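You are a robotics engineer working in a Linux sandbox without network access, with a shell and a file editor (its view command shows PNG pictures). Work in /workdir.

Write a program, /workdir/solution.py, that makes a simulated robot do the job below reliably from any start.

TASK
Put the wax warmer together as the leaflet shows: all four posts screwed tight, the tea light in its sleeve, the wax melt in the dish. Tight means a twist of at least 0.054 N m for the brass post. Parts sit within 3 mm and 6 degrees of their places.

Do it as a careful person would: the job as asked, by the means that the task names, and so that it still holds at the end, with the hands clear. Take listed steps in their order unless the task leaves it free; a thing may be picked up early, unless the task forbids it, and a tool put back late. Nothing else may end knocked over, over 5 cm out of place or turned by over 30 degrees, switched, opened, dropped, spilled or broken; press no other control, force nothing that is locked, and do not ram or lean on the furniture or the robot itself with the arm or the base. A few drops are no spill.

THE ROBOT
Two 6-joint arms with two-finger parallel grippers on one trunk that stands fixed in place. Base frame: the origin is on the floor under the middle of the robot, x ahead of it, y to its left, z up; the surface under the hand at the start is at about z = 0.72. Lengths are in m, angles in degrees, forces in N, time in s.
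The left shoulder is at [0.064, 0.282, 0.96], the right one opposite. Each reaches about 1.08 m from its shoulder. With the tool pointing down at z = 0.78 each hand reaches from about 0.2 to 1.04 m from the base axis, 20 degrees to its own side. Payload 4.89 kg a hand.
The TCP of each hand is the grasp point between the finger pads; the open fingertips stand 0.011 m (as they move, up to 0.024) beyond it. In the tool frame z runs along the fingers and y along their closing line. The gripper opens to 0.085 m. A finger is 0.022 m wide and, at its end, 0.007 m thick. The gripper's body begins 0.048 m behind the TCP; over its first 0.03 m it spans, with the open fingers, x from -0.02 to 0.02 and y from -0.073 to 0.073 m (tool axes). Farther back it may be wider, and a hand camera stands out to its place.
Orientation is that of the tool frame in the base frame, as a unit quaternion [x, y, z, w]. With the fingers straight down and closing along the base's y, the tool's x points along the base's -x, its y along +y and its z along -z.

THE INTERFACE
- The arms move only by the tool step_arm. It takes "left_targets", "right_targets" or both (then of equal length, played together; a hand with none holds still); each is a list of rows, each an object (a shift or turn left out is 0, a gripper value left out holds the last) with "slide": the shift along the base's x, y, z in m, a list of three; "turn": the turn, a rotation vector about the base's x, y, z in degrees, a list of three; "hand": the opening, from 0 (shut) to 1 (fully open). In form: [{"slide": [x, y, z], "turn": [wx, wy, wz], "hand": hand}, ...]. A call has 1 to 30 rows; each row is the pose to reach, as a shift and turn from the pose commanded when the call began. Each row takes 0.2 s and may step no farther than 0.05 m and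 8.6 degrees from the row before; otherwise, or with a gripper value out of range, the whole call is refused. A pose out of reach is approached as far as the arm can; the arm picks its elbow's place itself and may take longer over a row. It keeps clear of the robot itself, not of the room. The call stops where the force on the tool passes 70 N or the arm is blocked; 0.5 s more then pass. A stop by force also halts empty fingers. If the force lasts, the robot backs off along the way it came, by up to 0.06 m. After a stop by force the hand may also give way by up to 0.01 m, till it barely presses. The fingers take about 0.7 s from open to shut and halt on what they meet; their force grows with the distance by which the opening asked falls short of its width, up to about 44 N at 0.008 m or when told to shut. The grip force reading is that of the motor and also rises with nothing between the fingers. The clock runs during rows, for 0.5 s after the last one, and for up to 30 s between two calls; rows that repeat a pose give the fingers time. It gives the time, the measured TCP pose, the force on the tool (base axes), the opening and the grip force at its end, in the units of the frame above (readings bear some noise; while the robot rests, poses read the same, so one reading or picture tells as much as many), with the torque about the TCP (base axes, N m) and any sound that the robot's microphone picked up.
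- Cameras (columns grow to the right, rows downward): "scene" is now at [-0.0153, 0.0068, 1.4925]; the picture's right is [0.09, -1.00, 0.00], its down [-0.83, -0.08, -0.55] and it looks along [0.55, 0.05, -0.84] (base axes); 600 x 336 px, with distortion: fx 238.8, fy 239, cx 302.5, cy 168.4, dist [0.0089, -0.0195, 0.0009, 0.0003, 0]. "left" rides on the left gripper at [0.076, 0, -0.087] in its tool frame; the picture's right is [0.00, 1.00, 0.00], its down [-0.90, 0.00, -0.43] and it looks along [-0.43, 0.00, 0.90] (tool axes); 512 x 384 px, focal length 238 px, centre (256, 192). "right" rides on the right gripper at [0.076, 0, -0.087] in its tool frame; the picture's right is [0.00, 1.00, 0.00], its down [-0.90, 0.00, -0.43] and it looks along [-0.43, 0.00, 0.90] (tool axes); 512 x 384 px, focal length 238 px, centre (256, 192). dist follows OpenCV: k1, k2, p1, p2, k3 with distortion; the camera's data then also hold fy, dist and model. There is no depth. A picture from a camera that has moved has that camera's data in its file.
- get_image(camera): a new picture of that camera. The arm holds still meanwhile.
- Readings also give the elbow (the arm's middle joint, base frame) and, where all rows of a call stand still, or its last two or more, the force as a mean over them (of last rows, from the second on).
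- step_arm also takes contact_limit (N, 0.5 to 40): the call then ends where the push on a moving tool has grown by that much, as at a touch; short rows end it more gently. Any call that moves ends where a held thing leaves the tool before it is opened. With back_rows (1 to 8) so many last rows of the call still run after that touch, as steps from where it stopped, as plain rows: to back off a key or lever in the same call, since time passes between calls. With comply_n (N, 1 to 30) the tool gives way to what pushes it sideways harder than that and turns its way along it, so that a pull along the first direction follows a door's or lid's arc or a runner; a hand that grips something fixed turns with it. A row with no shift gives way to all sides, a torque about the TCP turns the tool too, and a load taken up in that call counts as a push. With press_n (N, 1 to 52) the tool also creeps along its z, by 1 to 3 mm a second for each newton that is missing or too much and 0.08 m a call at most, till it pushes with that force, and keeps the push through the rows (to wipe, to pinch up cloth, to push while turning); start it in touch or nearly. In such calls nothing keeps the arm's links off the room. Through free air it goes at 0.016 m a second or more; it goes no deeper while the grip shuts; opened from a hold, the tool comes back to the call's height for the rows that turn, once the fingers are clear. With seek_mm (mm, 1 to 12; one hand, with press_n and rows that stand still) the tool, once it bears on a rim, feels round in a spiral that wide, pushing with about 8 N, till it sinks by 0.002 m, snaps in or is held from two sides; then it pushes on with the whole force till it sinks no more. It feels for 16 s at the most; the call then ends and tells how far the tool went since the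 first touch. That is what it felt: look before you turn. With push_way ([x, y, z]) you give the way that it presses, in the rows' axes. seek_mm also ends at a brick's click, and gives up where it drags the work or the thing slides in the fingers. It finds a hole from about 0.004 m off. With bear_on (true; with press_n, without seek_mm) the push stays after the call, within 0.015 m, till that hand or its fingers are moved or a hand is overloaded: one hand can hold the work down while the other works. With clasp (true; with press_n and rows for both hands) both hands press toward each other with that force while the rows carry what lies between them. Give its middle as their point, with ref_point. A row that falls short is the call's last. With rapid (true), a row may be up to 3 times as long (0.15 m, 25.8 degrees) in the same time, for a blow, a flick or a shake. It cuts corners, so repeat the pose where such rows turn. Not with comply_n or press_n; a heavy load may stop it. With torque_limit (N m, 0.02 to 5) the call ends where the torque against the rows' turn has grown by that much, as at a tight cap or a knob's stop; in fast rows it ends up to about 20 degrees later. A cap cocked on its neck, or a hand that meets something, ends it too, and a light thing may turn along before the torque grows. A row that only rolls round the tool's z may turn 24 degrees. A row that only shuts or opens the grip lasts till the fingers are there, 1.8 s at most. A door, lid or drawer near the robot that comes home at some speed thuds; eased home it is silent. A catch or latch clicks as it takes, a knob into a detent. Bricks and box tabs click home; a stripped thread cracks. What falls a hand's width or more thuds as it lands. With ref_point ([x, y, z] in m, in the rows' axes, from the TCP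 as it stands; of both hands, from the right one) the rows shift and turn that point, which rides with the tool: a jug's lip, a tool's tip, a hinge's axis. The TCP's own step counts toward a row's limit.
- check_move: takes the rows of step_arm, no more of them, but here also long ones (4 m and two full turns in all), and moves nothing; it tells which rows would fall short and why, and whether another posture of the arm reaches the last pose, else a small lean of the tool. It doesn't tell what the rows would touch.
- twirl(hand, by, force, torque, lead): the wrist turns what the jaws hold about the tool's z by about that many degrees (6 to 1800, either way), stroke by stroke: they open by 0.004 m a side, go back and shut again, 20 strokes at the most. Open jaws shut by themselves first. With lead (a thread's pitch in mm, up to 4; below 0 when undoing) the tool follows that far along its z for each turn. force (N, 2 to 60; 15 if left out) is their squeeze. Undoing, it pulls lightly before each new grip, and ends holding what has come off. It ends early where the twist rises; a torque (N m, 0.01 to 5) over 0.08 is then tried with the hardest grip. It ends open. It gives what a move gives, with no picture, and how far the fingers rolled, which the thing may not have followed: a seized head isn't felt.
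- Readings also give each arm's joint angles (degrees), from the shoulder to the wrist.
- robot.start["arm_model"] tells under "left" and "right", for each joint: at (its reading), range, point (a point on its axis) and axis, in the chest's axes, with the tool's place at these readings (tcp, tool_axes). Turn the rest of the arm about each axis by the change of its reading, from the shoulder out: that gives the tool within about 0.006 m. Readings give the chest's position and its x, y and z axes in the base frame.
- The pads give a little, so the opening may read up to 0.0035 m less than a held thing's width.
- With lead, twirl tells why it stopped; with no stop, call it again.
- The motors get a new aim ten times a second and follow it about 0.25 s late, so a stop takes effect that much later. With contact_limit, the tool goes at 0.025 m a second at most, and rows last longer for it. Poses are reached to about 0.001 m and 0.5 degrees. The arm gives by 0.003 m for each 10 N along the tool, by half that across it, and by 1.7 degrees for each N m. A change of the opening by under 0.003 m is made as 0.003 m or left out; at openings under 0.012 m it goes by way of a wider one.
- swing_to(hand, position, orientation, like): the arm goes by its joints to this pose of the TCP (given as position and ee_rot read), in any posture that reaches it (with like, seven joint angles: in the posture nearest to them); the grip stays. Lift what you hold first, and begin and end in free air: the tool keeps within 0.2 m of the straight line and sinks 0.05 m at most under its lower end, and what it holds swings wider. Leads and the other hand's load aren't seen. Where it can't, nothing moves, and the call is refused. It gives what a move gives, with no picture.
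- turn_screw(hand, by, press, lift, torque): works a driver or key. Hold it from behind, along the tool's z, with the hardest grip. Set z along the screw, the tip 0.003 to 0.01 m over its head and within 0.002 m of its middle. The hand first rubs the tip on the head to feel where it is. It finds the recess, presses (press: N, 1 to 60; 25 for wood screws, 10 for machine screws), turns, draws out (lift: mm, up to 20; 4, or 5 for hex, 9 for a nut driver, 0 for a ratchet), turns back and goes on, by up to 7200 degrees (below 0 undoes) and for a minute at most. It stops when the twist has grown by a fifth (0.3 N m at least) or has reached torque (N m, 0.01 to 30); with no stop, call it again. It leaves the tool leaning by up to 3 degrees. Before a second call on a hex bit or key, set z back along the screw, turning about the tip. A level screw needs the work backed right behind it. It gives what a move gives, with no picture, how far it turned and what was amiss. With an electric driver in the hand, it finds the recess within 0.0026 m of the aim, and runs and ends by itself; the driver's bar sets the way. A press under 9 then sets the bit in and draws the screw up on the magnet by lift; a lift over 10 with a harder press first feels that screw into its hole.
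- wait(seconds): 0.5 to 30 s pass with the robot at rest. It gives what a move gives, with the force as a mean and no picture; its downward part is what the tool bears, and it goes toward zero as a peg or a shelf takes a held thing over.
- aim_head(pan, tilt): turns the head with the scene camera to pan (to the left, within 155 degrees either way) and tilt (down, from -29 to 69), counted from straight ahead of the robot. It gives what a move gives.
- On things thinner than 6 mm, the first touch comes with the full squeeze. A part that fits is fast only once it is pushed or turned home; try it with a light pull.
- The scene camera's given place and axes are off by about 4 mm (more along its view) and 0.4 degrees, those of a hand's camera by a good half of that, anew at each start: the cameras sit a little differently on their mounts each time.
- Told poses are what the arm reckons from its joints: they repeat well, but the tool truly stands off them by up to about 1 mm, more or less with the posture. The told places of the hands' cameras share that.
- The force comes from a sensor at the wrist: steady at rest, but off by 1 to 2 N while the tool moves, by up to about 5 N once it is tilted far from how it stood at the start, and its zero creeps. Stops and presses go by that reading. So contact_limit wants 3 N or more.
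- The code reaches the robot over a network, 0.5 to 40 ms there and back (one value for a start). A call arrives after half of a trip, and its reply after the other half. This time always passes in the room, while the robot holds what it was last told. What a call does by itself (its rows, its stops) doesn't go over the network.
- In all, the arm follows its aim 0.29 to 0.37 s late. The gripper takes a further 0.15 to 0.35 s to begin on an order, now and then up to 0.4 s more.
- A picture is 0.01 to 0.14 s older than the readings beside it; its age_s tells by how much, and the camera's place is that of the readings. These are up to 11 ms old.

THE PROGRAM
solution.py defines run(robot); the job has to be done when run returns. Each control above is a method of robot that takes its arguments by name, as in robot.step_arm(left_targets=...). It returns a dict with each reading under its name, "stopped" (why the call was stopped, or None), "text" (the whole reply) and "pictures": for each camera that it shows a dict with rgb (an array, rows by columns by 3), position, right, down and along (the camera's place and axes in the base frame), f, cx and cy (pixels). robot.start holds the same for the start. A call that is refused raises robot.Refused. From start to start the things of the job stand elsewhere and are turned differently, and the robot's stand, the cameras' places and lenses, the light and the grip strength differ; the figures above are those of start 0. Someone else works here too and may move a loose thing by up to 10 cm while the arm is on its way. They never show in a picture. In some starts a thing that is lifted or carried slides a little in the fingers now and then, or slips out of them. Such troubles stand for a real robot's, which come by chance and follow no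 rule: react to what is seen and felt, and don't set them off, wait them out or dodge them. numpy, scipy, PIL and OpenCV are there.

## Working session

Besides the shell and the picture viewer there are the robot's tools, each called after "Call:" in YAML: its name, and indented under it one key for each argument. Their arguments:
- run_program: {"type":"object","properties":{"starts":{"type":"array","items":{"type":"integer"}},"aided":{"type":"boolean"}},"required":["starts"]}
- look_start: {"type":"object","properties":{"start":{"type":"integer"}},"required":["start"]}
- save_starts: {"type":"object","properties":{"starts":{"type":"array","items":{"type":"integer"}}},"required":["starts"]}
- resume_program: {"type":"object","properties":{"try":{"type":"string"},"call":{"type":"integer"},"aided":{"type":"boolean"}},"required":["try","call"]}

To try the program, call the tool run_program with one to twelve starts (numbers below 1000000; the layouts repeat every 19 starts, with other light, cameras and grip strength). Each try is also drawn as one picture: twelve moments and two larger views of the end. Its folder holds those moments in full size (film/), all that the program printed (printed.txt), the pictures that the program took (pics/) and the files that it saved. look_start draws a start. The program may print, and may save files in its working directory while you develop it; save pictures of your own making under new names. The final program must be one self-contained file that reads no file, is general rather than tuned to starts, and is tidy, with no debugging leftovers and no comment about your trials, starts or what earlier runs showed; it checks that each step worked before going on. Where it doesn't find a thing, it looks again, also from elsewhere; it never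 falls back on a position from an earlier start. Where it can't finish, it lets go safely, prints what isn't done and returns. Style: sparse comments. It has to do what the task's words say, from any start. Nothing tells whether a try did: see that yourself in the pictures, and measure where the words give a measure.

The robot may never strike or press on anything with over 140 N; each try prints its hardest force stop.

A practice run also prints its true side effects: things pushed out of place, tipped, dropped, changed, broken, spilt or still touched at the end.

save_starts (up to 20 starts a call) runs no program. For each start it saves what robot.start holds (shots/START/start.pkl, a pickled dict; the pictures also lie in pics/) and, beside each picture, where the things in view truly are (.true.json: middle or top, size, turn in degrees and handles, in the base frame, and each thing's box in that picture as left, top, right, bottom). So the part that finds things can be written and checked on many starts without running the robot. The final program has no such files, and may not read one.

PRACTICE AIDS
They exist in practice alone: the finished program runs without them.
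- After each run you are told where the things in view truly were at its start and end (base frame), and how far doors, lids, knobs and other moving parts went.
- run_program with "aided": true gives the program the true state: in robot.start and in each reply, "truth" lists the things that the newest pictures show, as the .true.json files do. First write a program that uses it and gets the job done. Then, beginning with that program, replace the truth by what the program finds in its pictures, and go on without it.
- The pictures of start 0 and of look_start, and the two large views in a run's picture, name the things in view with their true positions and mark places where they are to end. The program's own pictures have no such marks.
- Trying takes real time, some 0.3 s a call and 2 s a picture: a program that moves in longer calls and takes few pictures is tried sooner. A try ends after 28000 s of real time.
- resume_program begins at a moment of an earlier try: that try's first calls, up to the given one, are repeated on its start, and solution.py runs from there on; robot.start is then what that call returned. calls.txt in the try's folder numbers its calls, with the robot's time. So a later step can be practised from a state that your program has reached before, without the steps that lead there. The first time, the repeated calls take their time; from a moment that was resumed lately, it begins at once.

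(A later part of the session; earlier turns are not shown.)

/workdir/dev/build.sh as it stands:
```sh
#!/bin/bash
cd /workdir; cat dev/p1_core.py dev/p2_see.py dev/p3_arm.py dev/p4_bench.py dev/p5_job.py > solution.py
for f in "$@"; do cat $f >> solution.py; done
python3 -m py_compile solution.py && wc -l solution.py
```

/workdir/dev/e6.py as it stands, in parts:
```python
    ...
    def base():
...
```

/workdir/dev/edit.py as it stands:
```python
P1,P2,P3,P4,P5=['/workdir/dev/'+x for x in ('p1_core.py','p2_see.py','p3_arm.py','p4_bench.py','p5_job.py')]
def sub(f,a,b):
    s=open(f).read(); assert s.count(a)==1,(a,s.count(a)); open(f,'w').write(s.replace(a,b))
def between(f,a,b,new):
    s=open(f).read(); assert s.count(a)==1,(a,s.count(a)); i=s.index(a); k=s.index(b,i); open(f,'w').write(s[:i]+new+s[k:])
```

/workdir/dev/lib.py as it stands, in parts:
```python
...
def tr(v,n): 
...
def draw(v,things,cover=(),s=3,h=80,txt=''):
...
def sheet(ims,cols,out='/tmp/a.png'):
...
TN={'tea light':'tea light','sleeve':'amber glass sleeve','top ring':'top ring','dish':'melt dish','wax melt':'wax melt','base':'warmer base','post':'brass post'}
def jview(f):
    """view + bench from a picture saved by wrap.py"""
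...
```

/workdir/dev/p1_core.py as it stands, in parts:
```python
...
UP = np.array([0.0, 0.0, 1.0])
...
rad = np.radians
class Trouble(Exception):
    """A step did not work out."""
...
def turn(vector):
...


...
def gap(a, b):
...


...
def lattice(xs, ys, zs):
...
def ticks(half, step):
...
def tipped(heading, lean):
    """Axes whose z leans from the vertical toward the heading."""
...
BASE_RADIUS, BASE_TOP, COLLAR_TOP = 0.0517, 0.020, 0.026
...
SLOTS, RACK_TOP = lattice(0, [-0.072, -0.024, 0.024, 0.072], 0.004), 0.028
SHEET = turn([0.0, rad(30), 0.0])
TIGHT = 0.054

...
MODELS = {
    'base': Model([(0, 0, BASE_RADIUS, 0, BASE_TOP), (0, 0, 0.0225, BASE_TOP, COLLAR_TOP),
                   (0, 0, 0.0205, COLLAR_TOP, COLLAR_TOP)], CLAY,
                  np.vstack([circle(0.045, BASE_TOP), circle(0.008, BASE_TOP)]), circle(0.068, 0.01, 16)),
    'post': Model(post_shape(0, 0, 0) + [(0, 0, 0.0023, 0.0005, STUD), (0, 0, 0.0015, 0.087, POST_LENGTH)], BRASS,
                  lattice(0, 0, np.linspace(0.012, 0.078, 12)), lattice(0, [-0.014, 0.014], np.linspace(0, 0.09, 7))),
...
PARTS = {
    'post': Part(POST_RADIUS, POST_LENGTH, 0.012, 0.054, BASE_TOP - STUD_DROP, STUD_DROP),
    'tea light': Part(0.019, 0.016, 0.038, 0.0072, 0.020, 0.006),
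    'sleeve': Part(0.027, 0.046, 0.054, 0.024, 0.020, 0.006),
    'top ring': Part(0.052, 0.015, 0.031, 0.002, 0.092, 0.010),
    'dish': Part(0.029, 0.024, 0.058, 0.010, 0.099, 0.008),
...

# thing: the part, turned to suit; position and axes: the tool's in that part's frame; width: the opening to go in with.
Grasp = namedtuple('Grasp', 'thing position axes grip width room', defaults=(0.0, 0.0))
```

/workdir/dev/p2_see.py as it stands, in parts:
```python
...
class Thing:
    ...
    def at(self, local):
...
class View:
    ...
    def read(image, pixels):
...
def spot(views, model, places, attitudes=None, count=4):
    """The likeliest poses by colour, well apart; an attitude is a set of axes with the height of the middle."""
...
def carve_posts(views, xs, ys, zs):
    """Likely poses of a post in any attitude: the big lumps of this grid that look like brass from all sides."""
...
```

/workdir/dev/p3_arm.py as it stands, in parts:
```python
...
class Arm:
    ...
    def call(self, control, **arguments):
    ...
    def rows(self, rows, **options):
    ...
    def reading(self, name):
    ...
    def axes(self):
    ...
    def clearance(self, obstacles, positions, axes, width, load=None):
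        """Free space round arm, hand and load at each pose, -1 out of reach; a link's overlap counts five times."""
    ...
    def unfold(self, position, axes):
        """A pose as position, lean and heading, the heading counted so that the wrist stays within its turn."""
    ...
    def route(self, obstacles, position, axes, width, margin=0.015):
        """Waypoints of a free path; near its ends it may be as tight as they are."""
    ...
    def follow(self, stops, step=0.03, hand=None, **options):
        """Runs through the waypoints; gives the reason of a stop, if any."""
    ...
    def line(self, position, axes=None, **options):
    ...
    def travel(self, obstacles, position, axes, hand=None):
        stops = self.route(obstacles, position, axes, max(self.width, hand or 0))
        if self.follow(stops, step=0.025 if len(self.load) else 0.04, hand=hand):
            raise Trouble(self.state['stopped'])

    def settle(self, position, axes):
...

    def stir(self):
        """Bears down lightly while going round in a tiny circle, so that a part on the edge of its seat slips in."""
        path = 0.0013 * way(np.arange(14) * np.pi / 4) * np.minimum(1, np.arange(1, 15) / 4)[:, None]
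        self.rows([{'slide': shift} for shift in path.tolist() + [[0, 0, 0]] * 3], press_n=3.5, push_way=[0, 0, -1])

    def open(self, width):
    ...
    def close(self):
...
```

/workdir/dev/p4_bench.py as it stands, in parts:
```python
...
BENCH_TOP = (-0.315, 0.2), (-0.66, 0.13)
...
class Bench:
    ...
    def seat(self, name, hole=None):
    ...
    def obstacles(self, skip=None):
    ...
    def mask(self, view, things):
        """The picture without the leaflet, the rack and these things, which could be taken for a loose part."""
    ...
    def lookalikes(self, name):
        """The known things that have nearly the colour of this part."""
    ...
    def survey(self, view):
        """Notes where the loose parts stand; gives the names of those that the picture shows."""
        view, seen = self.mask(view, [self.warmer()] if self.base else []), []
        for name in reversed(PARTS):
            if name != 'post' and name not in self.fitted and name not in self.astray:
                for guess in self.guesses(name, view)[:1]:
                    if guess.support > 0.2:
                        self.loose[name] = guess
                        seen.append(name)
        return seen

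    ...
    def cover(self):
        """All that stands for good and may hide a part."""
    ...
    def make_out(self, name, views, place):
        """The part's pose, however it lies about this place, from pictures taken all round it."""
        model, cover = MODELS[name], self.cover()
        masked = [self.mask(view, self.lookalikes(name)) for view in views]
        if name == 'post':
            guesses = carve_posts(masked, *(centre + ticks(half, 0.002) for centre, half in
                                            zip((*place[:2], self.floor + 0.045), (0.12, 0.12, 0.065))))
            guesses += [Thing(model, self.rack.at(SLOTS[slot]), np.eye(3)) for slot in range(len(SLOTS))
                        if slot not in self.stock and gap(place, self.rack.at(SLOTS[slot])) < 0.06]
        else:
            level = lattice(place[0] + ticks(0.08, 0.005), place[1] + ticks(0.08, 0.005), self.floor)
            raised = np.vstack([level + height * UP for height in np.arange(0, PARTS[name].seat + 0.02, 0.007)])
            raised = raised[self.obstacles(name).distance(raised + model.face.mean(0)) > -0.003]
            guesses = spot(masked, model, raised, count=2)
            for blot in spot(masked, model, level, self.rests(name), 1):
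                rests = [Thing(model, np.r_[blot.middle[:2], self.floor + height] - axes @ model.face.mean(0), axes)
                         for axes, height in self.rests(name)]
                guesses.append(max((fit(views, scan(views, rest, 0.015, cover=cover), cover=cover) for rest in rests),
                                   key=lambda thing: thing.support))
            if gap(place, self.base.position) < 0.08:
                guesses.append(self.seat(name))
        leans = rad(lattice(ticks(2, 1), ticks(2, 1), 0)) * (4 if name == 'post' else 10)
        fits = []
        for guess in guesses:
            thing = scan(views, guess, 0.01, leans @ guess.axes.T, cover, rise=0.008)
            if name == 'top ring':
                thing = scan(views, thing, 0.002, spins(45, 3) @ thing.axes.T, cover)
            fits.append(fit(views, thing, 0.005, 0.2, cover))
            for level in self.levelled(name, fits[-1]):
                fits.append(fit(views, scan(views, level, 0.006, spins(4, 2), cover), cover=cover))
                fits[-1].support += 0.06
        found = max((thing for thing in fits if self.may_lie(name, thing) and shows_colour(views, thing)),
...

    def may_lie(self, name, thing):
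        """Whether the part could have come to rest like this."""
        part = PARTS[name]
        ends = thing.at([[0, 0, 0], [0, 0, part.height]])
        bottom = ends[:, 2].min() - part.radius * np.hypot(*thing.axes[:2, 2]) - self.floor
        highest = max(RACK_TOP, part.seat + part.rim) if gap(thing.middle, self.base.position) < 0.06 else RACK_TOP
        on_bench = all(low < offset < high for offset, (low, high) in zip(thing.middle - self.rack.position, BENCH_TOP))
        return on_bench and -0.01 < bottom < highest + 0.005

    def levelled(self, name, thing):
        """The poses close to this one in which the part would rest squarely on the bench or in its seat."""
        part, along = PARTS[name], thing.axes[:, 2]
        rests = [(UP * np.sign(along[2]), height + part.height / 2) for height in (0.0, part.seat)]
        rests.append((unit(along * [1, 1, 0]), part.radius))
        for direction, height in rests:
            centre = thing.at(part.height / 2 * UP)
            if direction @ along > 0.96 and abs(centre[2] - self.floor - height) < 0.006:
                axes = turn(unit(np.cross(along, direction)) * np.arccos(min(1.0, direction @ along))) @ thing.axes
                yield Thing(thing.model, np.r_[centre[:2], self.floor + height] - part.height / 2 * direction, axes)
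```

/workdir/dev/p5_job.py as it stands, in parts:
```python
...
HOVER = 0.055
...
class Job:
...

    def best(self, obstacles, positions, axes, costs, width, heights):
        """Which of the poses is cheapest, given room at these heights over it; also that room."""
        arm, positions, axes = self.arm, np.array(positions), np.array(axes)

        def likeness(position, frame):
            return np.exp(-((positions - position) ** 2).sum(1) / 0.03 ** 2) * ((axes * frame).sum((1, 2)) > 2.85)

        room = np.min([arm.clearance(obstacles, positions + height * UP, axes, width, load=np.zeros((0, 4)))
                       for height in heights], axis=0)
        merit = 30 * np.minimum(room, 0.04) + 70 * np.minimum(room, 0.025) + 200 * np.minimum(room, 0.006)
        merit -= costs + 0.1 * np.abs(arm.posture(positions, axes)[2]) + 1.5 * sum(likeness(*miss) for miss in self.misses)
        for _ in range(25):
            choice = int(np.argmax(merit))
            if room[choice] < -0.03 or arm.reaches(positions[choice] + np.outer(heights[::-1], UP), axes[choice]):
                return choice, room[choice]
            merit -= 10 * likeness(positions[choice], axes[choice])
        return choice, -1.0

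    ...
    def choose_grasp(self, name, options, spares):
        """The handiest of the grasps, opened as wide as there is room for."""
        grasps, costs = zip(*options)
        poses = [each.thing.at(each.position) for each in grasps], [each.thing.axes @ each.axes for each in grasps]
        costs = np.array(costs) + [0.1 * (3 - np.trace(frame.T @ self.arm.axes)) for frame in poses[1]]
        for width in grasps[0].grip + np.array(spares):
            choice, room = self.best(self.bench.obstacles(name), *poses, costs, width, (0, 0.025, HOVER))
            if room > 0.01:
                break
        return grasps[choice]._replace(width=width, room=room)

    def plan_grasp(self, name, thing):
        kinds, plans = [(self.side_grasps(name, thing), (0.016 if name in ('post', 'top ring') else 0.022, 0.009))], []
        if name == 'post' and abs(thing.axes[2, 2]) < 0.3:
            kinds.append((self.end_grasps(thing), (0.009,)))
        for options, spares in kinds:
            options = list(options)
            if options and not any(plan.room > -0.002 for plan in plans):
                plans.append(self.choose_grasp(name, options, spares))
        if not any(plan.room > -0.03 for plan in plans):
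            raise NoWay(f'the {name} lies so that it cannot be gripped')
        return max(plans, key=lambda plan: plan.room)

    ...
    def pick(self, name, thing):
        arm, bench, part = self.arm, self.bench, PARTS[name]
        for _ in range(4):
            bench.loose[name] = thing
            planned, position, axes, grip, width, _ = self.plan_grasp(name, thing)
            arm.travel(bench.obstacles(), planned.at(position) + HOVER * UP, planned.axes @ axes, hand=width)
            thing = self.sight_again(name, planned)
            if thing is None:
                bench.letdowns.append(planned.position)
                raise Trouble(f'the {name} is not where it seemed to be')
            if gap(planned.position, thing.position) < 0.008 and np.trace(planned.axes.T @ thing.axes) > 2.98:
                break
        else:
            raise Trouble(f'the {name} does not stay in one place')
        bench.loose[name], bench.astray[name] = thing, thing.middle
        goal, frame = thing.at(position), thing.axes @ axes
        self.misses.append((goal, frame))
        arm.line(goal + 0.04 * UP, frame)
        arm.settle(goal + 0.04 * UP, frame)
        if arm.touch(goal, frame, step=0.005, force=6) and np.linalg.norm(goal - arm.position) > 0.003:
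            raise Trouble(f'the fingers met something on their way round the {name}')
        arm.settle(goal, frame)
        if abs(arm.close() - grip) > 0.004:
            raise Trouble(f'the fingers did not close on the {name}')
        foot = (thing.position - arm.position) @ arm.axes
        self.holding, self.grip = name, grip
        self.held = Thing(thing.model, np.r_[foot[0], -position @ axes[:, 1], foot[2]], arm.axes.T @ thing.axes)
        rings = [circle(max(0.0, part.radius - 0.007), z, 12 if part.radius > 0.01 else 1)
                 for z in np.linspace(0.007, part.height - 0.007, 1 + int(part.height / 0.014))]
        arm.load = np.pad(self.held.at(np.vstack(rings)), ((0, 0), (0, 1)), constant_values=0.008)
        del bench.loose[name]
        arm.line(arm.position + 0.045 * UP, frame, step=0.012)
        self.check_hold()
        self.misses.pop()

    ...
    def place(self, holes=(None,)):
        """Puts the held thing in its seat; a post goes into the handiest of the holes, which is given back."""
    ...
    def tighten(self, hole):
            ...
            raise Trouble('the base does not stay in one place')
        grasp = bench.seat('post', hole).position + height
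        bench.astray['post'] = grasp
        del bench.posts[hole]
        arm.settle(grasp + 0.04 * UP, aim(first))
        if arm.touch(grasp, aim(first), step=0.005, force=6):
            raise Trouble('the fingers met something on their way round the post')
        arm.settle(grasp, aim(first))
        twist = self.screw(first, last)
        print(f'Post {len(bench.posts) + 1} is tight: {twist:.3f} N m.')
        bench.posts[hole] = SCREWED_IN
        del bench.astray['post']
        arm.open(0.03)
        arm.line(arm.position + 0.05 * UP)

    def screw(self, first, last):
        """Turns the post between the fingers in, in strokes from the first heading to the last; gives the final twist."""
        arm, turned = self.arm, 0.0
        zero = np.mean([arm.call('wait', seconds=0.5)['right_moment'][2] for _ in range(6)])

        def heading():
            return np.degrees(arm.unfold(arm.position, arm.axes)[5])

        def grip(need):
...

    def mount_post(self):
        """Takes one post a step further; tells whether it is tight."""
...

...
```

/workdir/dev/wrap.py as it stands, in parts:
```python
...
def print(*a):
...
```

```bash
cd /workdir; cp -r dev dev_bak5; cat > /tmp/e.py <<'EOF'
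exec(open('/workdir/dev/edit.py').read())
between(P5, "    def screw(self, first, last):", "    def mount_post(self):", '''    def heading(self):
        return np.degrees(self.arm.unfold(self.arm.position, self.arm.axes)[5])

    def regrip(self, first, last, need):
        """Shuts the fingers on the post, with at least so many degrees left to turn."""
        arm = self.arm
        if self.heading() - last < need:
            arm.open(0.022)
            back = first - self.heading()
            arm.rows([{'turn': [0, 0, angle]} for angle in [*np.linspace(0, back, int(back / 23) + 2)[1:], back]])
        if arm.width > 0.016 and abs(arm.close() - PARTS['post'].grip) > 0.004:
            raise Trouble('the fingers did not close on the post')

    def twist_home(self, first, last, press):
        """Turns the post on in short steps, pressing the base onto the bench; gives the twist that it bore."""
        arm, twists = self.arm, []
        zero = arm.idle_twist()
        self.regrip(first, last, 50)
        while len(twists) < 4 or len(twists) < 8 and SEATED < np.mean(twists[-3:]) - zero < 2.2 * TIGHT:
            arm.rows([{'turn': [0, 0, -3]}] * 2, press_n=press, bear_on=True)
            twists.append(arm.reading('moment')[2])
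        return np.mean(twists[len(twists) // 3:]) - (zero + arm.idle_twist()) / 2

    def screw(self, first, last):
        """Turns the post between the fingers in, in strokes from the first heading to the last; gives the final twist."""
        turned = 0.0
        for _ in range(30):
            self.regrip(first, last, 50)
            before, (step, limit) = self.heading(), (23, 0.07) if turned < 1150 else (11, 0.05)
            stroke = [{'turn': [0, 0, -angle]} for angle in np.arange(step, before - last + 3, step)]
            stopped = self.arm.rows(stroke, torque_limit=limit, press_n=5)['stopped']
            turned += before - self.heading()
            if stopped or turned > 1600:
                for press, enough in ((8, 1.6), (10, 1.4), (12, 1.3), (12, 1.15)):
                    twist = self.twist_home(first, last, press)
                    if twist > enough * TIGHT:
                        return twist
                    if twist < SEATED:
                        break
                else:
                    break
            if turned > 2300:
                break
        raise Trouble('the post does not come tight')

''')
sub(P5, "twist = self.screw(first, last)", "twist = self.screw(*np.degrees([first, last]))")
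sub(P1, "TIGHT = 0.054", "SEATED, TIGHT = 0.03, 0.054  # twists, N m")
sub(P3, "    def stir(self):", '''    def idle_twist(self):
        """Lets go of a post and reads the zero of the torque, which creeps."""
        self.open(0.022)
        return np.mean([self.call('wait', seconds=0.5)[self.name + '_moment'][2] for _ in range(6)])

    def stir(self):''')
sub(P3, '''        stops = self.route(obstacles, position, axes, max(self.width, hand or 0))
        if self.follow(stops, step=0.025 if len(self.load) else 0.04, hand=hand):
''', '''        """Goes to the pose by a free path, feeling its way if there is barely room there."""
        width = max(self.width, hand or 0)
        care = {'contact_limit': 12} if self.clearance(obstacles, position, axes, width) < 0.001 else {}
        stops = self.route(obstacles, position, axes, width)
        if self.follow(stops, step=0.025 if len(self.load) else 0.04, hand=hand, **care):
''')
EOF
python3 /tmp/e.py; cat dev/lib.py; cat dev/pk.py; ls runs/036_start27 runs/036_start20 | head -120
```

```text
import sys,glob,os,pickle
D='/workdir/dev/'
for f in ('p1_core.py','p2_see.py','p3_arm.py'): exec(compile(open(D+f).read(),f,'exec'))
np.set_printoptions(precision=2,suppress=True,linewidth=200)
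def load(f):
    q=pickle.load(open(f,'rb')); q['rgb']=cv2.imdecode(q['rgb'],1); return q
def blockers(q):
    st=q['state']; A=Rotation.from_quat(st['right_ee_rot']).as_matrix(); S=hand_spheres(st['right_gripper_width'])
    S=S[S[:,2]>-0.09]
    return np.c_[st['right_position']+S[:,:3]@A.T,S[:,3]*1.3]
def view(f,mount=np.zeros(6)):
    q=load(f)
    if 'scene' in f: v=View(q)
    else:
        st=q['state']; A=Rotation.from_quat(st['right_ee_rot']).as_matrix(); C=A@M0
        v=View(q,(st['right_position']+A@[0.076,0,-0.087]+C@mount[:3],C@turn(mount[3:])),blockers(q))
    v.q=q; v.f=f; return v
M0=Rotation.from_matrix([[0,-0.9023,-0.4312],[1,0,0],[0,-0.4312,0.9023]]).as_matrix()
def tr(v,n): 
    return [t for t in v.q['truth'] if t['name']==n]
def draw(v,things,cover=(),s=3,h=80,txt=''):
    im=cv2.resize(v.q['rgb'][...,::-1],None,fx=s,fy=s,interpolation=cv2.INTER_CUBIC).copy()
    for t in things:
        P,px,n=v.outline(t,cover)
        for p in px: cv2.circle(im,tuple(int(x) for x in ((p+.5)*s-.5)*16),12,(0,255,0),-1,cv2.LINE_AA,4)
    c=v.project(things[0].at([0,0,0.02]))*s
    im=cv2.getRectSubPix(im,(2*h*s,2*h*s),(float(np.clip(c[0],0,im.shape[1])),float(np.clip(c[1],0,im.shape[0]))))[::-1,::-1].copy()
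    cv2.putText(im,txt,(3,14),0,0.45,(0,255,255),1); return im
def sheet(ims,cols,out='/tmp/a.png'):
    ims=list(ims)
    while len(ims)%cols: ims.append(ims[0]*0)
    cv2.imwrite(out,np.vstack([np.hstack(ims[i:i+cols]) for i in range(0,len(ims),cols)]))
Hs=HOLES
def base_shape(): return MODELS['base']._replace(shape=MODELS['base'].shape+[(*h[:2],r,0.0202,0.0202) for h in Hs for r in (0.0025,0.005)])
def mount_of(R,show=False):
    vs=[view(f) for f in sorted(glob.glob(f'runs/{R}/*cal.pkl'))]
    b=tr(vs[0],'warmer base')[0]
    T=Thing(base_shape(),np.r_[b['centre'][:2],0.72],spin(rad(b['yaw']+45)))
    S=[(v,fit([v],v.scan(T,0.01,rad([-2,0,2])),0.005)) for v in vs]
    m,B,e=calibrate(S)
    if show:
        print(R,m[:3]*1000,np.degrees(m[3:]),(B.position-T.position)*1000,e)
        for v in vs:
            v=view(v.f,m); t=fit([v],B,0.005); print('    ',(t.position-B.position)*1000)
    return m
RUNS=('010_start0','012_start3','012_start11','012_start16')
RK={'010_start0':(0.59,0.337),'012_start3':(0.64,0.287),'012_start11':(0.64,0.387),'012_start16':(0.69,0.287)}
ZB={'010_start0':-1.07,'012_start3':-.76,'012_start11':-.59,'012_start16':-.97}
def post(x,y,z,lo=0): return [(x,y,0.006,z+max(lo,0.008),z+0.081),(x,y,0.003,z+0.081,z+0.087)]
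import json
def shot(s,cam):
    d=pickle.load(open(f'/workdir/shots/{s}/start.pkl','rb')); q=dict(d['pictures'][cam]); q['truth']=json.load(open(f'/workdir/shots/{s}/pics/000_{cam}.true.json'))['things']
    B=np.zeros((0,4))
    if cam!='scene':
        A=Rotation.from_quat(d[cam+'_ee_rot']).as_matrix(); S=hand_spheres(0.085); S=S[S[:,2]>-0.09]; B=np.c_[d[cam+'_position']+S[:,:3]@A.T,S[:,3]*1.3]
    v=View(q,None,B); v.q=q; v.f=f'{s}{cam}'; return v
def truths(s):
    T={}
    for c in ('scene','left','right'):
        for x in json.load(open(f'/workdir/shots/{s}/pics/000_{c}.true.json'))['things']:
            if x['name']=='brass post': T.setdefault('posts',set()).add(tuple(x['centre']))
            else: T.setdefault(x['name'],x)
    T['posts']=sorted(T['posts'],key=lambda p:p[1]); return T
for f in ('p4_bench.py','p5_job.py'): exec(compile(open(D+f).read(),f,'exec'))
TN={'tea light':'tea light','sleeve':'amber glass sleeve','top ring':'top ring','dish':'melt dish','wax melt':'wax melt','base':'warmer base','post':'brass post'}
def jview(f):
    """view + bench from a picture saved by wrap.py"""
    q=load(f); st=q['state']
    if 'scene' in f: v=View(q)
    else:
        A=Rotation.from_quat(st['right_ee_rot']).as_matrix(); v=View(q,(st['right_position']+A@q['lens'][0],A@q['lens'][1]),blockers(q))
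    v.q=q; v.f=f; j=q['job']; b=Bench(); T=lambda n,t: t and Thing(MODELS[n],*t)
    b.floor=j['floor']; b.rack=T('rack',j['rack']); b.leaflet=T('leaflet',j['leaflet']); b.base=T('base',j['base']); b.stock=j['stock']; b.posts=j['posts']; b.fitted=j['fitted']
    b.loose={k:T(k,t) for k,t in j['loose'].items()}; b.astray=j.get('astray',{})
    return v,b
def true_bench(s):
    T=truths(s); b=Bench(); rk=np.r_[(np.array(T['posts'][-1])-[0,0.072,0])[:2],0.72]; b.rack=Thing(MODELS['rack'],rk,np.eye(3))
    L=T.get('wax warmer leaflet') or {7:dict(centre=[0.936,-0.066],yaw=-93),8:dict(centre=[0.84,0.05],yaw=-90)}[s]
    b.leaflet=Thing(MODELS['leaflet'],np.r_[L['centre'][:2],0.72]-0.094*way(rad(L['yaw']+90)),spin(rad(L['yaw']+90)))
    th=lambda n: Thing(MODELS[n],np.r_[T[TN[n]]['centre'][:2],0.72],spin(rad(T[TN[n]]['yaw']+45)))
    b.base=th('base'); b.loose={n:th(n) for n in list(PARTS)[1:]}
    return b
import sys,pickle,cv2,numpy as np
def load(f):
    q=pickle.load(open(f,'rb')); q['rgb']=cv2.imdecode(q['rgb'],1); return q
if __name__=='__main__':
    out,cols,sc=sys.argv[1],int(sys.argv[2]),float(sys.argv[3]); ims=[]
    for f in sys.argv[4:]:
        im=load(f)['rgb'][::-1,::-1,::-1].copy(); im=cv2.resize(im,None,fx=sc,fy=sc,interpolation=cv2.INTER_CUBIC)
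        cv2.putText(im,f.split('/')[-1][:-4],(5,18),0,0.55,(0,255,255),1); ims.append(im)
    while len(ims)%cols: ims.append(ims[0]*0)
    cv2.imwrite(out,np.vstack([np.hstack(ims[i:i+cols]) for i in range(0,len(ims),cols)]))
runs/036_start20:
000_find_rack.pkl
001_calibrate.pkl
002_calibrate.pkl
003_calibrate.pkl
004_calibrate.pkl
005_calibrate.pkl
006_pick_sight_again.pkl
007_place_sight_warmer.pkl
008_tighten_sight_warmer.pkl
009_pick_sight_again.pkl
010_place_sight_warmer.pkl
011_tighten_sight_warmer.pkl
012_pick_sight_again.pkl
013_set_post_locate.pkl
014_inspect_close_views.pkl
015_inspect_close_views.pkl
016_inspect_close_views.pkl
017_set_post_locate.pkl
018_set_post_locate.pkl
019_set_post_locate.pkl
020_set_post_locate.pkl
021_inspect_close_views.pkl
022_inspect_close_views.pkl
023_inspect_close_views.pkl
024_inspect_close_views.pkl
025_inspect_close_views.pkl
026_inspect_close_views.pkl
027_inspect_close_views.pkl
028_inspect_close_views.pkl
029_inspect_close_views.pkl
030_inspect_close_views.pkl
031_inspect_close_views.pkl
032_inspect_close_views.pkl
033_set_post_locate.pkl
034_inspect_close_views.pkl
035_inspect_close_views.pkl
036_inspect_close_views.pkl
037_set_post_locate.pkl
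038_set_post_locate.pkl
039_set_post_locate.pkl
040_set_post_locate.pkl
041_inspect_close_views.pkl
042_inspect_close_views.pkl
043_inspect_close_views.pkl
044_inspect_close_views.pkl
045_inspect_close_views.pkl
046_inspect_close_views.pkl
047_inspect_close_views.pkl
048_inspect_close_views.pkl
049_inspect_close_views.pkl
050_inspect_close_views.pkl
051_inspect_close_views.pkl
052_inspect_close_views.pkl
053_inspect_close_views.pkl
054_inspect_close_views.pkl
055_inspect_close_views.pkl
056_set_post_locate.pkl
057_inspect_close_views.pkl
058_inspect_close_views.pkl
059_inspect_close_views.pkl
060_set_post_locate.pkl
061_set_post_locate.pkl
062_set_post_locate.pkl
063_set_post_locate.pkl
064_inspect_close_views.pkl
065_inspect_close_views.pkl
066_inspect_close_views.pkl
067_inspect_close_views.pkl
068_inspect_close_views.pkl
069_inspect_close_views.pkl
070_inspect_close_views.pkl
071_inspect_close_views.pkl
072_inspect_close_views.pkl
073_inspect_close_views.pkl
074_inspect_close_views.pkl
075_inspect_close_views.pkl
076_set_post_locate.pkl
077_inspect_close_views.pkl
078_inspect_close_views.pkl
079_inspect_close_views.pkl
080_set_post_locate.pkl
081_set_post_locate.pkl
082_set_post_locate.pkl
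083_set_post_locate.pkl
084_inspect_close_views.pkl
085_inspect_close_views.pkl
086_inspect_close_views.pkl
087_inspect_close_views.pkl
088_inspect_close_views.pkl
089_inspect_close_views.pkl
090_inspect_close_views.pkl
091_inspect_close_views.pkl
092_inspect_close_views.pkl
093_inspect_close_views.pkl
094_inspect_close_views.pkl
095_inspect_close_views.pkl
096_set_post_locate.pkl
097_inspect_close_views.pkl
098_inspect_close_views.pkl
099_inspect_close_views.pkl
100_set_post_locate.pkl
101_set_post_locate.pkl
102_set_post_locate.pkl
103_set_post_locate.pkl
104_inspect_close_views.pkl
105_inspect_close_views.pkl
106_inspect_close_views.pkl
107_inspect_close_views.pkl
108_inspect_close_views.pkl
109_inspect_close_views.pkl
110_inspect_close_views.pkl
111_inspect_close_views.pkl
112_inspect_close_views.pkl
113_inspect_close_views.pkl
114_inspect_close_views.pkl
115_inspect_close_views.pkl
116_set_post_locate.pkl
117_inspect_close_views.pkl
118_inspect_close_views.pkl
```

```bash
cd /workdir; python3 dev/pk.py /tmp/a.png 3 0.9 runs/036_start20/01[456]_*.pkl runs/036_start27/039_*.pkl runs/036_start27/04[01]_*.pkl; grep -n "FORCED DROP top ring" -A 22 runs/036_start27/log.txt | cut -c1-220
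```

```text
221: 716.3 FORCED DROP top ring share 0.59 [ 557.6 -181.5  866.3]
222- 720.0 close (0.0, 17.5) 
223- 720.0 PRINT Trouble: the top ring has left the fingers. call 401
224- 728.7 pic 38 fit_part_locate call 407
225- 728.7    truth moved top ring [0.672, -0.185, 0.727] [0.562, -0.174, 0.773] -91.0 -76.0 tilt 58
226- 728.7 survey wax melt 0.88 [ 2.2  1.1 -1.4] ; dish 0.56 [ 1.8  0.8 -1.4]  
227- 733.4 pic 39 inspect_close_views call 409
228- 737.3 pic 40 inspect_close_views call 411
229- 741.1 pic 41 inspect_close_views call 413
230- 741.1 in_seat None 
231- 741.1 make_out 3 views top ring s0.34 [ 543.9 -175.6  725.1] tilt 11.5 err [-16.7  -1.6 -40.5] true tilt 58 yaw -21 cpu 11
232- 756.3 pic 42 fit_part_locate call 415
233- 756.3 survey wax melt 0.80 [ 1.6  2.8 -1.4] ; dish 0.55 [ 1.3  2.  -1.4]  
234- 759.7 pic 43 fit_part_locate call 417
235- 759.7 survey wax melt 0.68 [ 1.3  0.8 -1.4] ; dish 0.59 [ 0.9 -0.5 -1.4] ; top ring 0.20 [ -1.2   2.6 -46.9]  
236- 759.7 make_room False 
237- 759.7 best room -0.016 tool [ -0.   0. -10.] heading 8 
238- 759.7 best room -0.016 tool [ -0.   0. -10.] heading -82 
239- 759.7 plan_grasp top ring at [-25.7  25.7  25. ] pitch 0 w 0.040 room -0.016 
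240- 763.8 pic 44 pick_sight_again call 421
241- 763.8    truth moved tea light [0.523, -0.181, 0.748] [0.533, -0.177, 0.761] -153.0 -154.0 tilt 17
242- 763.8    truth moved amber glass sleeve [0.522, -0.181, 0.763] [0.536, -0.175, 0.776] -80.0 -81.0 tilt 17
243- 763.8    truth moved top ring [0.562, -0.174, 0.773] [0.577, -0.169, 0.773] -76.0 -79.0 tilt 75
```

View /tmp/a.png

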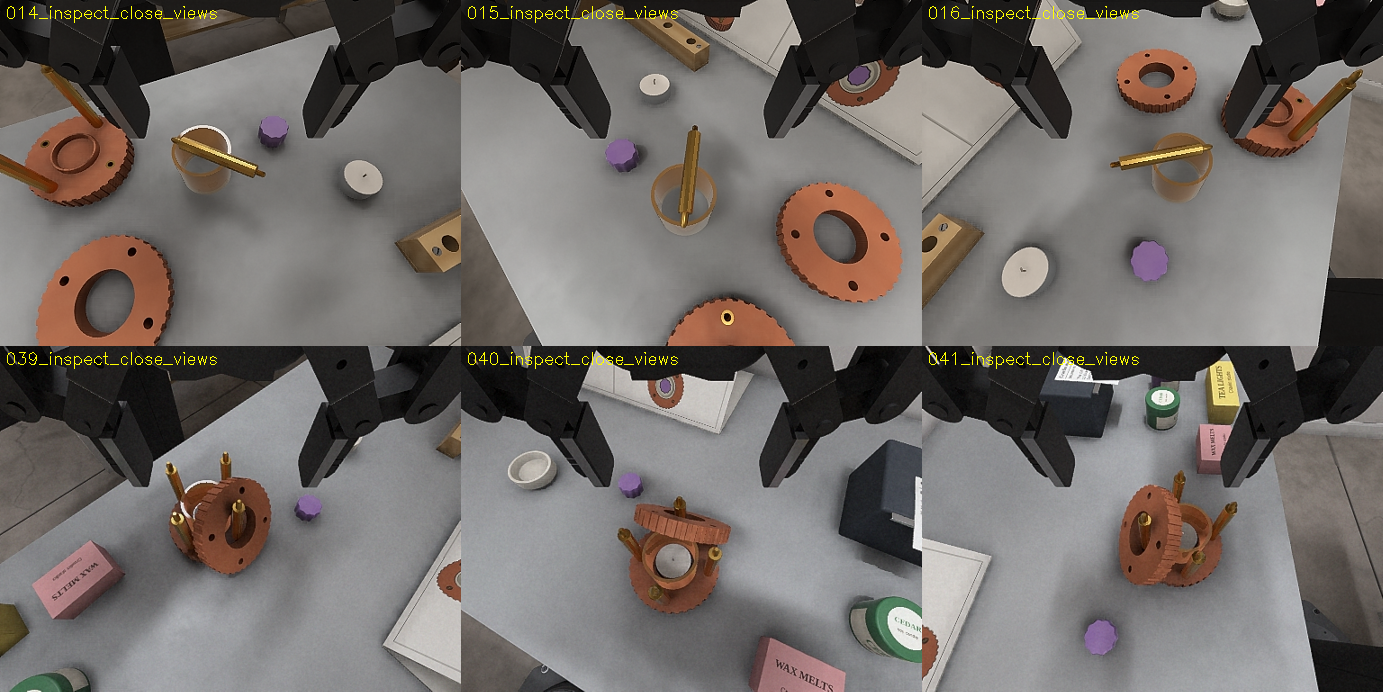

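```bash
cd /workdir; cat > /tmp/e.py <<'EOF'
exec(open('/workdir/dev/edit.py').read())
sub(P4, '''            guesses = carve_posts(masked, *(centre + ticks(half, 0.002) for centre, half in
                                            zip((*place[:2], self.floor + 0.045), (0.12, 0.12, 0.065))))
''', '''            grid = [centre + ticks(half, 0.002) for centre, half in zip((*place[:2], self.floor + 0.045), (0.12, 0.12, 0.065))]
            guesses = carve_posts(masked, *grid)
            if 'sleeve' in self.loose and gap(place, self.loose['sleeve'].position) < 0.1:
                rim = self.floor + PARTS['sleeve'].height + 0.002
                guesses += carve_posts([self.mask(view, self.lookalikes(name)[:1]) for view in views], *grid[:2], grid[2][grid[2] > rim])
''')
sub(P4, '''            if gap(place, self.base.position) < 0.08:
                guesses.append(self.seat(name))
''', '''            if gap(place, self.base.position) < 0.08:
                guesses.append(self.seat(name))
                if name == 'top ring':
                    guesses += self.hung_rings(views)
''')
between(P4, "    def may_lie(self, name, thing):", "    def levelled(", '''    def hung_rings(self, views):
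        """Likely poses of the top ring if it hangs askew on the posts."""
        places = self.base.position + lattice(ticks(0.06, 0.008), ticks(0.06, 0.008), np.arange(0.044, 0.11, 0.008))
        slants = [(tipped(*rad(pair)), 0.007) for pair in product(range(0, 360, 20), (20, 40, 60))]
        return spot(views, MODELS['top ring'], places, slants, 2)

    def may_lie(self, name, thing):
        """Whether the part could have come to rest like this."""
        part, props = PARTS[name], [RACK_TOP]
        ends = thing.at([[0, 0, 0], [0, 0, part.height]])
        bottom = ends[:, 2].min() - part.radius * np.hypot(*thing.axes[:2, 2]) - self.floor
        if self.base and gap(thing.middle, self.base.position) < 0.06:
            props.append(part.seat + part.rim)
            if ends[:, 2].mean() - self.floor < BASE_TOP - 0.003 and gap(thing.middle, self.base.position) < BASE_RADIUS:
                return False
        props += [PARTS[other].height for other, each in self.loose.items()
                  if other != name and gap(thing.middle, each.position) < PARTS[other].radius + 0.005]
        on_bench = all(low < offset < high for offset, (low, high) in zip(thing.middle - self.rack.position, BENCH_TOP))
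        return on_bench and -0.01 < bottom < max(props) + 0.005

''')
sub(P4, "if guess.support > 0.2:", "if guess.support > 0.2 and self.may_lie(name, guess):")
EOF
python3 /tmp/e.py; cat > /tmp/t.py <<'EOF'
exec(open('/workdir/dev/lib.py').read())
import time
ims=[]
for name,fs in (('post','runs/036_start20/01[456]_*.pkl'),('top ring','runs/036_start27/0[34][901]_insp*.pkl')):
    fs=sorted(glob.glob(fs))[:3]; print(fs)
    vb=[jview(f) for f in fs]; views=[v for v,b in vb]; b=vb[0][1]
    t0=time.time(); T=b.make_out(name,views,b.astray[name]); print(time.time()-t0)
    print(T and (T.support,T.at([0,0,PARTS[name].height/2])*1000,T.axes[:,2]), [(t['centre'],t.get('tilt')) for t in tr(views[0],TN[name])])
    if T: ims+=[draw(v,[T],b.cover(),s=2,h=90) for v in views]
sheet(ims,3)
EOF
python3 /tmp/t.py
```

```text
['runs/036_start20/014_inspect_close_views.pkl', 'runs/036_start20/015_inspect_close_views.pkl', 'runs/036_start20/016_inspect_close_views.pkl']
7.111798524856567
(0.6738552965352027, array([498.69,  43.98, 770.49]), array([-0.76, -0.65, -0.04])) [([0.64, 0.337, 0.769], 0), ([0.499, 0.044, 0.771], 93), ([0.39, -0.056, 0.778], 0), ([0.45, -0.11, 0.778], 0)]
['runs/036_start27/039_inspect_close_views.pkl', 'runs/036_start27/040_inspect_close_views.pkl', 'runs/036_start27/041_inspect_close_views.pkl']
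18.53553318977356
(0.8156571173555013, array([ 562.09, -173.41,  771.63]), array([0.84, 0.14, 0.53])) [([0.562, -0.174, 0.773], 58)]
```

```bash
cd /workdir; cat > /tmp/e.py <<'EOF'
exec(open('/workdir/dev/edit.py').read())
sub(P5, '''    def best(self, obstacles, positions, axes, costs, width, heights):
        """Which of the poses is cheapest, given room at these heights over it; also that room."""''',
'''    def best(self, obstacles, positions, axes, costs, width, heights, away=UP):
        """Which of the poses is cheapest, given room at these heights on the way to it; also that room."""''')
sub(P5, "positions + height * UP, axes, width, load", "positions + height * away, axes, width, load")
sub(P5, "np.outer(heights[::-1], UP)", "np.outer(heights[::-1], away)")
sub(P5, '''        for width in grasps[0].grip + np.array(spares):
            choice, room = self.best(self.bench.obstacles(name), *poses, costs, width, (0, 0.025, HOVER))
''', '''        away = grasps[0].thing.axes[:, 2] if name == 'top ring' else UP
        for width in grasps[0].grip + np.array(spares):
            choice, room = self.best(self.bench.obstacles(name), *poses, costs, width, (0, 0.025, HOVER), away)
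''')
sub(P5, "._replace(width=width, room=room)", "._replace(width=width, away=away, room=room)")
sub(P1, '''# thing: the part, turned to suit; position and axes: the tool's in that part's frame; width: the opening to go in with.
Grasp = namedtuple('Grasp', 'thing position axes grip width room', defaults=(0.0, 0.0))''',
'''# thing: the part, turned to suit; position and axes: the tool's in that part's frame;
# width: the opening to go in with; away: the side to come from.
Grasp = namedtuple('Grasp', 'thing position axes grip width away room', defaults=(0.0, UP, 0.0))''')
sub(P5, "planned, position, axes, grip, width, _ = self.plan_grasp(name, thing)", "planned, position, axes, grip, width, away, _ = self.plan_grasp(name, thing)")
sub(P5, "planned.at(position) + HOVER * UP, planned.axes @ axes", "planned.at(position) + HOVER * away, planned.axes @ axes")
sub(P5, '''        arm.line(goal + 0.04 * UP, frame)
        arm.settle(goal + 0.04 * UP, frame)
''', '''        arm.settle(goal + 0.04 * away, frame)
''')
sub(P5, '''        arm.line(arm.position + 0.045 * UP, frame, step=0.012)
''', '''        hooked = not thing.upright and gap(thing.middle, bench.base.position) < 0.06
        arm.line(arm.position + (0.09 if hooked else 0.045) * UP, frame, step=0.012)
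''')
sub(P5, "        arm.settle(goal + 0.04 * away, frame)\n", "        arm.line(goal + 0.04 * away, frame)\n        arm.settle(goal + 0.04 * away, frame)\n")
EOF
python3 /tmp/e.py; python3 dev/res.py runs/036_start27/038_*.pkl "top ring"; dev/build.sh dev/wrap.py /tmp/resume.py; grep "pic 13 " runs/036_start20/log.txt
```

```text
1623 solution.py
 322.4 pic 13 set_post_locate call 168
```

Call:
resume_program:
  try: "036_start27"
  call: 407
  aided: true

```text
start 27: the program ran to its end; ended at 2065 s after 439 calls; force stops 0; side effects: none; picture: runs/038_start27/film.png
truly, at the start (base frame, m): warmer base middle [0.519, -0.181, 0.733], turned 149.0 degrees; tea light middle [0.5, 0.337, 0.728], turned -146.0 degrees; amber glass sleeve middle [0.677, -0.04, 0.743], turned -55.0 degrees; top ring middle [0.672, -0.185, 0.727], turned -91.0 degrees; melt dish middle [0.557, 0.067, 0.732], turned 94.0 degrees; wax melt middle [0.598, -0.072, 0.73], turned 91.0 degrees; brass post middle [0.69, 0.337, 0.769], turned -90.0 degrees; brass post middle [0.69, 0.289, 0.769], turned -90.0 degrees; brass post middle [0.69, 0.241, 0.769], turned -90.0 degrees; brass post middle [0.69, 0.193, 0.769], turned -90.0 degrees; address label middle [0.668, -0.415, 0.795], turned -90.0 degrees; label feeder middle [0.706, -0.415, 0.757], turned -90.0 degrees; cedar candle tin middle [0.56, -0.41, 0.741], turned -90.0 degrees; wax melt box middle [0.475, -0.335, 0.736], turned -88.0 degrees; fig candle tin middle [0.56, -0.5, 0.741], turned -90.0 degrees; tea light box middle [0.46, -0.47, 0.738], turned -88.0 degrees
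truly, at the end (base frame, m): warmer base middle [0.527, -0.201, 0.733], turned 119.0 degrees; tea light middle [0.528, -0.201, 0.748], turned 178.0 degrees; amber glass sleeve middle [0.526, -0.2, 0.763], turned -108.0 degrees; top ring middle [0.565, -0.213, 0.773], turned -105.0 degrees; melt dish middle [0.557, 0.067, 0.732], turned 94.0 degrees; wax melt middle [0.598, -0.072, 0.73], turned 91.0 degrees; brass post middle [0.489, -0.19, 0.778], turned -133.0 degrees; brass post middle [0.538, -0.162, 0.778], turned -170.0 degrees; brass post middle [0.516, -0.239, 0.778], turned -130.0 degrees; brass post middle [0.566, -0.212, 0.778], turned -135.0 degrees; wax melt box middle [0.475, -0.335, 0.736], turned -88.0 degrees; cedar candle tin middle [0.56, -0.41, 0.741], turned -90.0 degrees; address label middle [0.668, -0.415, 0.795], turned -90.0 degrees; label feeder middle [0.706, -0.415, 0.757], turned -90.0 degrees; tea light box middle [0.46, -0.47, 0.738], turned -88.0 degrees; fig candle tin middle [0.56, -0.5, 0.741], turned -90.0 degrees
Trouble: the fingers met something on their way round the top ring.
Trouble: the fingers met something on their way round the top ring.
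Trouble: the fingers met something on their way round the top ring.
Trouble: the fingers met something on their way round the top ring.
Trouble: the fingers met something on their way round the top ring.
Trouble: the fingers met something on their way round the top ring.
Trouble: the fingers met something on their way round the top ring.
Trouble: the fingers met something on their way round the top ring.
Trouble: the fingers met something on their way round the top ring.
Trouble: the top ring is not to be seen.
Trouble: the top ring is not to be seen.
Trouble: the top ring is not to be seen.
Trouble: the top ring is not to be seen.
Trouble: the top ring is not to be seen.
Gave up (too many tries). Not done: top ring, dish, wax melt.
```

```bash
cd /workdir; head -50 runs/038_start27/log.txt | cut -c1-200; ls runs/038_start27/*.pkl | head -12
```

```text
 729.9 TEXT taken
 729.9 pic 0 fit_part_locate call 2
 729.9 survey wax melt 0.90 [ 2.   1.8 -1.4] ; dish 0.56 [ 1.5  1.4 -1.4]  
 734.7 pic 1 inspect_close_views call 4
 738.5 pic 2 inspect_close_views call 6
 742.4 pic 3 inspect_close_views call 8
 742.4 in_seat None 
 742.4 make_out 3 views top ring s0.81 [ 556.  -174.6  767.8] tilt 57.8 err [ 0.2  0.5 -1.2] true tilt 58 yaw -13 cpu 20
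 742.4 TEXT every row is in reach
 742.4 best room -0.011 tool [-8. -1. -5.] heading 26 
 742.4 best room -0.011 tool [-8. -1. -5.] heading 26 
 742.4 plan_grasp top ring at [-25.7  25.7  25. ] pitch 0 w 0.040 room -0.011 
 742.4 make_room False 
 742.4 best room -0.011 tool [-8. -1. -5.] heading 26 
 742.4 best room -0.011 tool [-8. -1. -5.] heading 26 
 742.4 plan_grasp top ring at [-25.7  25.7  25. ] pitch 0 w 0.040 room -0.011 
 767.3 pic 4 pick_sight_again call 14
 767.3 sight_again top ring s0.81 [ 556.  -174.6  767.8] tilt 57.8 err [ 0.2  0.5 -1.2] true tilt 58 yaw -13 
 774.3 touch (True, array([7.6, 1.8, 4.9]), [1.5, 0.2, -0.5], 0.0397) 
 774.3 PRINT Trouble: the fingers met something on their way round the top ring. call 19
 782.0 pic 5 fit_part_locate call 24
 782.0 survey wax melt 0.88 [ 2.2  1.3 -1.4] ; dish 0.56 [ 1.7  1.2 -1.4]  
 786.9 pic 6 inspect_close_views call 26
 790.7 pic 7 inspect_close_views call 28
 794.6 pic 8 inspect_close_views call 30
 794.6 in_seat None 
 794.6 make_out 3 views top ring s0.54 [ 558.2 -179.   767.2] tilt 58.9 err [-0.5  0.8 -1.9] true tilt 58 yaw -13 cpu 23
 794.6 best room -0.022 tool [-8. -1. -5.] heading 23 
 794.6 best room -0.022 tool [-8. -1. -5.] heading 23 
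 794.6 plan_grasp top ring at [-25.7  25.7  25. ] pitch 0 w 0.040 room -0.022 
 794.6 make_room False 
 794.6 best room -0.022 tool [-8. -1. -5.] heading 23 
 794.6 best room -0.022 tool [-8. -1. -5.] heading 23 
 794.6 plan_grasp top ring at [-25.7  25.7  25. ] pitch 0 w 0.040 room -0.022 
 794.6 SOUND the right wrist leant on something, up to 10 N
 822.1 pic 9 pick_sight_again call 36
 822.1    truth moved wax warmer leaflet [0.846, 0.065, 0.848] [0.852, 0.064, 0.848] -90.0 -89.0 tilt 0
 822.1 sight_again top ring s0.54 [ 558.2 -179.   767.2] tilt 58.9 err [-0.5  0.8 -1.9] true tilt 58 yaw -13 
 822.1 SOUND the right wrist leant on something, up to 4 N
 829.1 touch (True, array([7.9, 1.4, 5. ]), [1.4, -1.2, -0.3], 0.0397) 
 829.1 PRINT Trouble: the fingers met something on their way round the top ring. call 41
 836.8 pic 10 fit_part_locate call 46
 836.8 survey wax melt 0.88 [ 1.4  1.4 -1.4] ; dish 0.61 [ 1.   1.1 -1.4]  
 841.5 pic 11 inspect_close_views call 48
 845.4 pic 12 inspect_close_views call 50
 849.2 pic 13 inspect_close_views call 52
 849.2 in_seat None 
 849.2 make_out 3 views top ring s0.33 [ 551.2 -182.1  737.4] tilt 2.3 err [-14.8   0.6 -28.1] true tilt 58 yaw 20 cpu 20
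 873.8 pic 14 fit_part_locate call 54
 873.8 survey wax melt 0.84 [ 1.1  4.  -1.4] ; dish 0.59 [ 1.1  2.8 -1.4]  
runs/038_start27/000_fit_part_locate.pkl
runs/038_start27/001_inspect_close_views.pkl
runs/038_start27/002_inspect_close_views.pkl
runs/038_start27/003_inspect_close_views.pkl
runs/038_start27/004_pick_sight_again.pkl
runs/038_start27/005_fit_part_locate.pkl
runs/038_start27/006_inspect_close_views.pkl
runs/038_start27/007_inspect_close_views.pkl
runs/038_start27/008_inspect_close_views.pkl
runs/038_start27/009_pick_sight_again.pkl
runs/038_start27/010_fit_part_locate.pkl
runs/038_start27/011_inspect_close_views.pkl
```

```bash
cd /workdir; for d in runs/*/; do f=$d/log.txt; [ -f $f ] || continue; if ! grep -q "FORCED\|PRETEND" $f; then n=$(grep -c "left the fingers\|left the tool" $f); echo -n "$(basename $d):$n:$(grep -c ' pick ' $f) "; fi; done; echo; grep -h -B6 "STOP.*left the tool" runs/0[12]*/log.txt runs/030*/log.txt runs/036*/log.txt | grep -v "truth\|TEXT\|survey" | cut -c1-130 | grep "close\|STOP\|pick \|sight_warmer\|--" | head -70
```

```text
014_start0:0:1 014_start18:0:1 014_start7:0:1 015_start19:1:2 015_start20:0:9 015_start21:0:9 015_start22:2:1 015_start23:0:1 015_start24:0:1 015_start25:0:9 015_start26:0:9 015_start27:0:9 015_start28:0:9 015_start29:0:9 015_start30:1:8 019_start20:0:4 019_start3:0:4 019_start46:0:4 019_start7:0:4 021_start33:1:0 022_start49:0:8 022_start50:0:9 022_start51:0:9 022_start52:0:11 022_start53:0:10 022_start54:0:9 022_start55:0:9 022_start56:0:10 022_start57:0:10 022_start59:0:10 022_start60:0:10 022_start61:0:9 025_start13:0:0 025_start20:0:0 025_start35:0:0 025_start39:0:0 025_start46:0:0 025_start49:0:0 025_start66:0:0 025_start68:0:0 025_start69:0:0 025_start72:0:0 026_start49:0:2 028_start3:0:0 029_start49:0:2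 030_start58:0:9 030_start62:0:1 030_start63:2:1 030_start64:8:11 030_start65:0:9 030_start66:0:9 030_start67:0:9 030_start68:0:10 030_start71:0:0 030_start73:0:9 030_start76:0:9 030_start79:0:10 031_start63:0:3 032_start62:0:0 033_start62:0:0 035_start71:0:0 037_start24:0:0 038_start27:0:0 
  48.9 close (0.012, 43.1)
  50.7 pick post
  50.7 STOP stopped in row 4 (right hand): the held thing left the tool; the commanded pose is now the measured one call 26
--
 428.6 STOP stopped in row 2 (right hand): the held thing left the tool; the commanded pose is now the measured one call 349
--
  61.8 close (0.0118, 31.8) 
  63.6 pick post 
  63.6 STOP stopped in row 5 (right hand): the held thing left the tool; the commanded pose is now the measured one call 27
--
 429.4 close (0.012, 27.1) 
 429.4 STOP stopped in row 6 (right hand): the held thing left the tool; the commanded pose is now the measured one call 219
--
 786.8 close (0.058, 26.7) 
 786.8 STOP stopped in row 6 (right hand): the held thing left the tool; the commanded pose is now the measured one call 411
--
 838.1 close (0.0576, 26.7) 
 840.0 pick dish 
 840.0 STOP stopped in row 10 (right hand): the held thing left the tool; the commanded pose is now the measured one call 436
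--
 973.2 close (0.0316, 26.9) 
 975.1 pick wax melt 
 975.1 STOP stopped in row 15 (right hand): the held thing left the tool; the commanded pose is now the measured one call 499
--
 213.7 STOP stopped in row 15 (right hand): the held thing left the tool; the commanded pose is now the measured one call 127
--
  58.1 close (0.012, 42.7) 
  58.1 STOP stopped in row 5 (right hand): the held thing left the tool; the commanded pose is now the measured one call 27
--
 506.8 close (0.012, 43.2) 
 508.7 pick post 
 508.7 STOP stopped in row 27 (right hand): the held thing left the tool; the commanded pose is now the measured one call 282
--
 941.9 close (0.0577, 24.4) 
 941.9 STOP stopped in row 6 (right hand): the held thing left the tool; the commanded pose is now the measured one call 525
```

```bash
cd /workdir; cat > /tmp/e.py <<'EOF'
exec(open('/workdir/dev/edit.py').read())
sub(P5, "if not any(plan.room > -0.03 for plan in plans):", "if not any(plan.room > (-0.005 if name == 'top ring' else -0.03) for plan in plans):")
sub(P5, '''        hooked = not thing.upright and gap(thing.middle, bench.base.position) < 0.06
        arm.line(arm.position + (0.09 if hooked else 0.045) * UP, frame, step=0.012)
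''', '''        arm.line(arm.position + 0.045 * UP, frame, step=0.012)
''')
EOF
python3 /tmp/e.py; python3 dev/res.py runs/036_start20/013_*.pkl "post"; dev/build.sh dev/wrap.py /tmp/resume.py
```

```text
1622 solution.py
```

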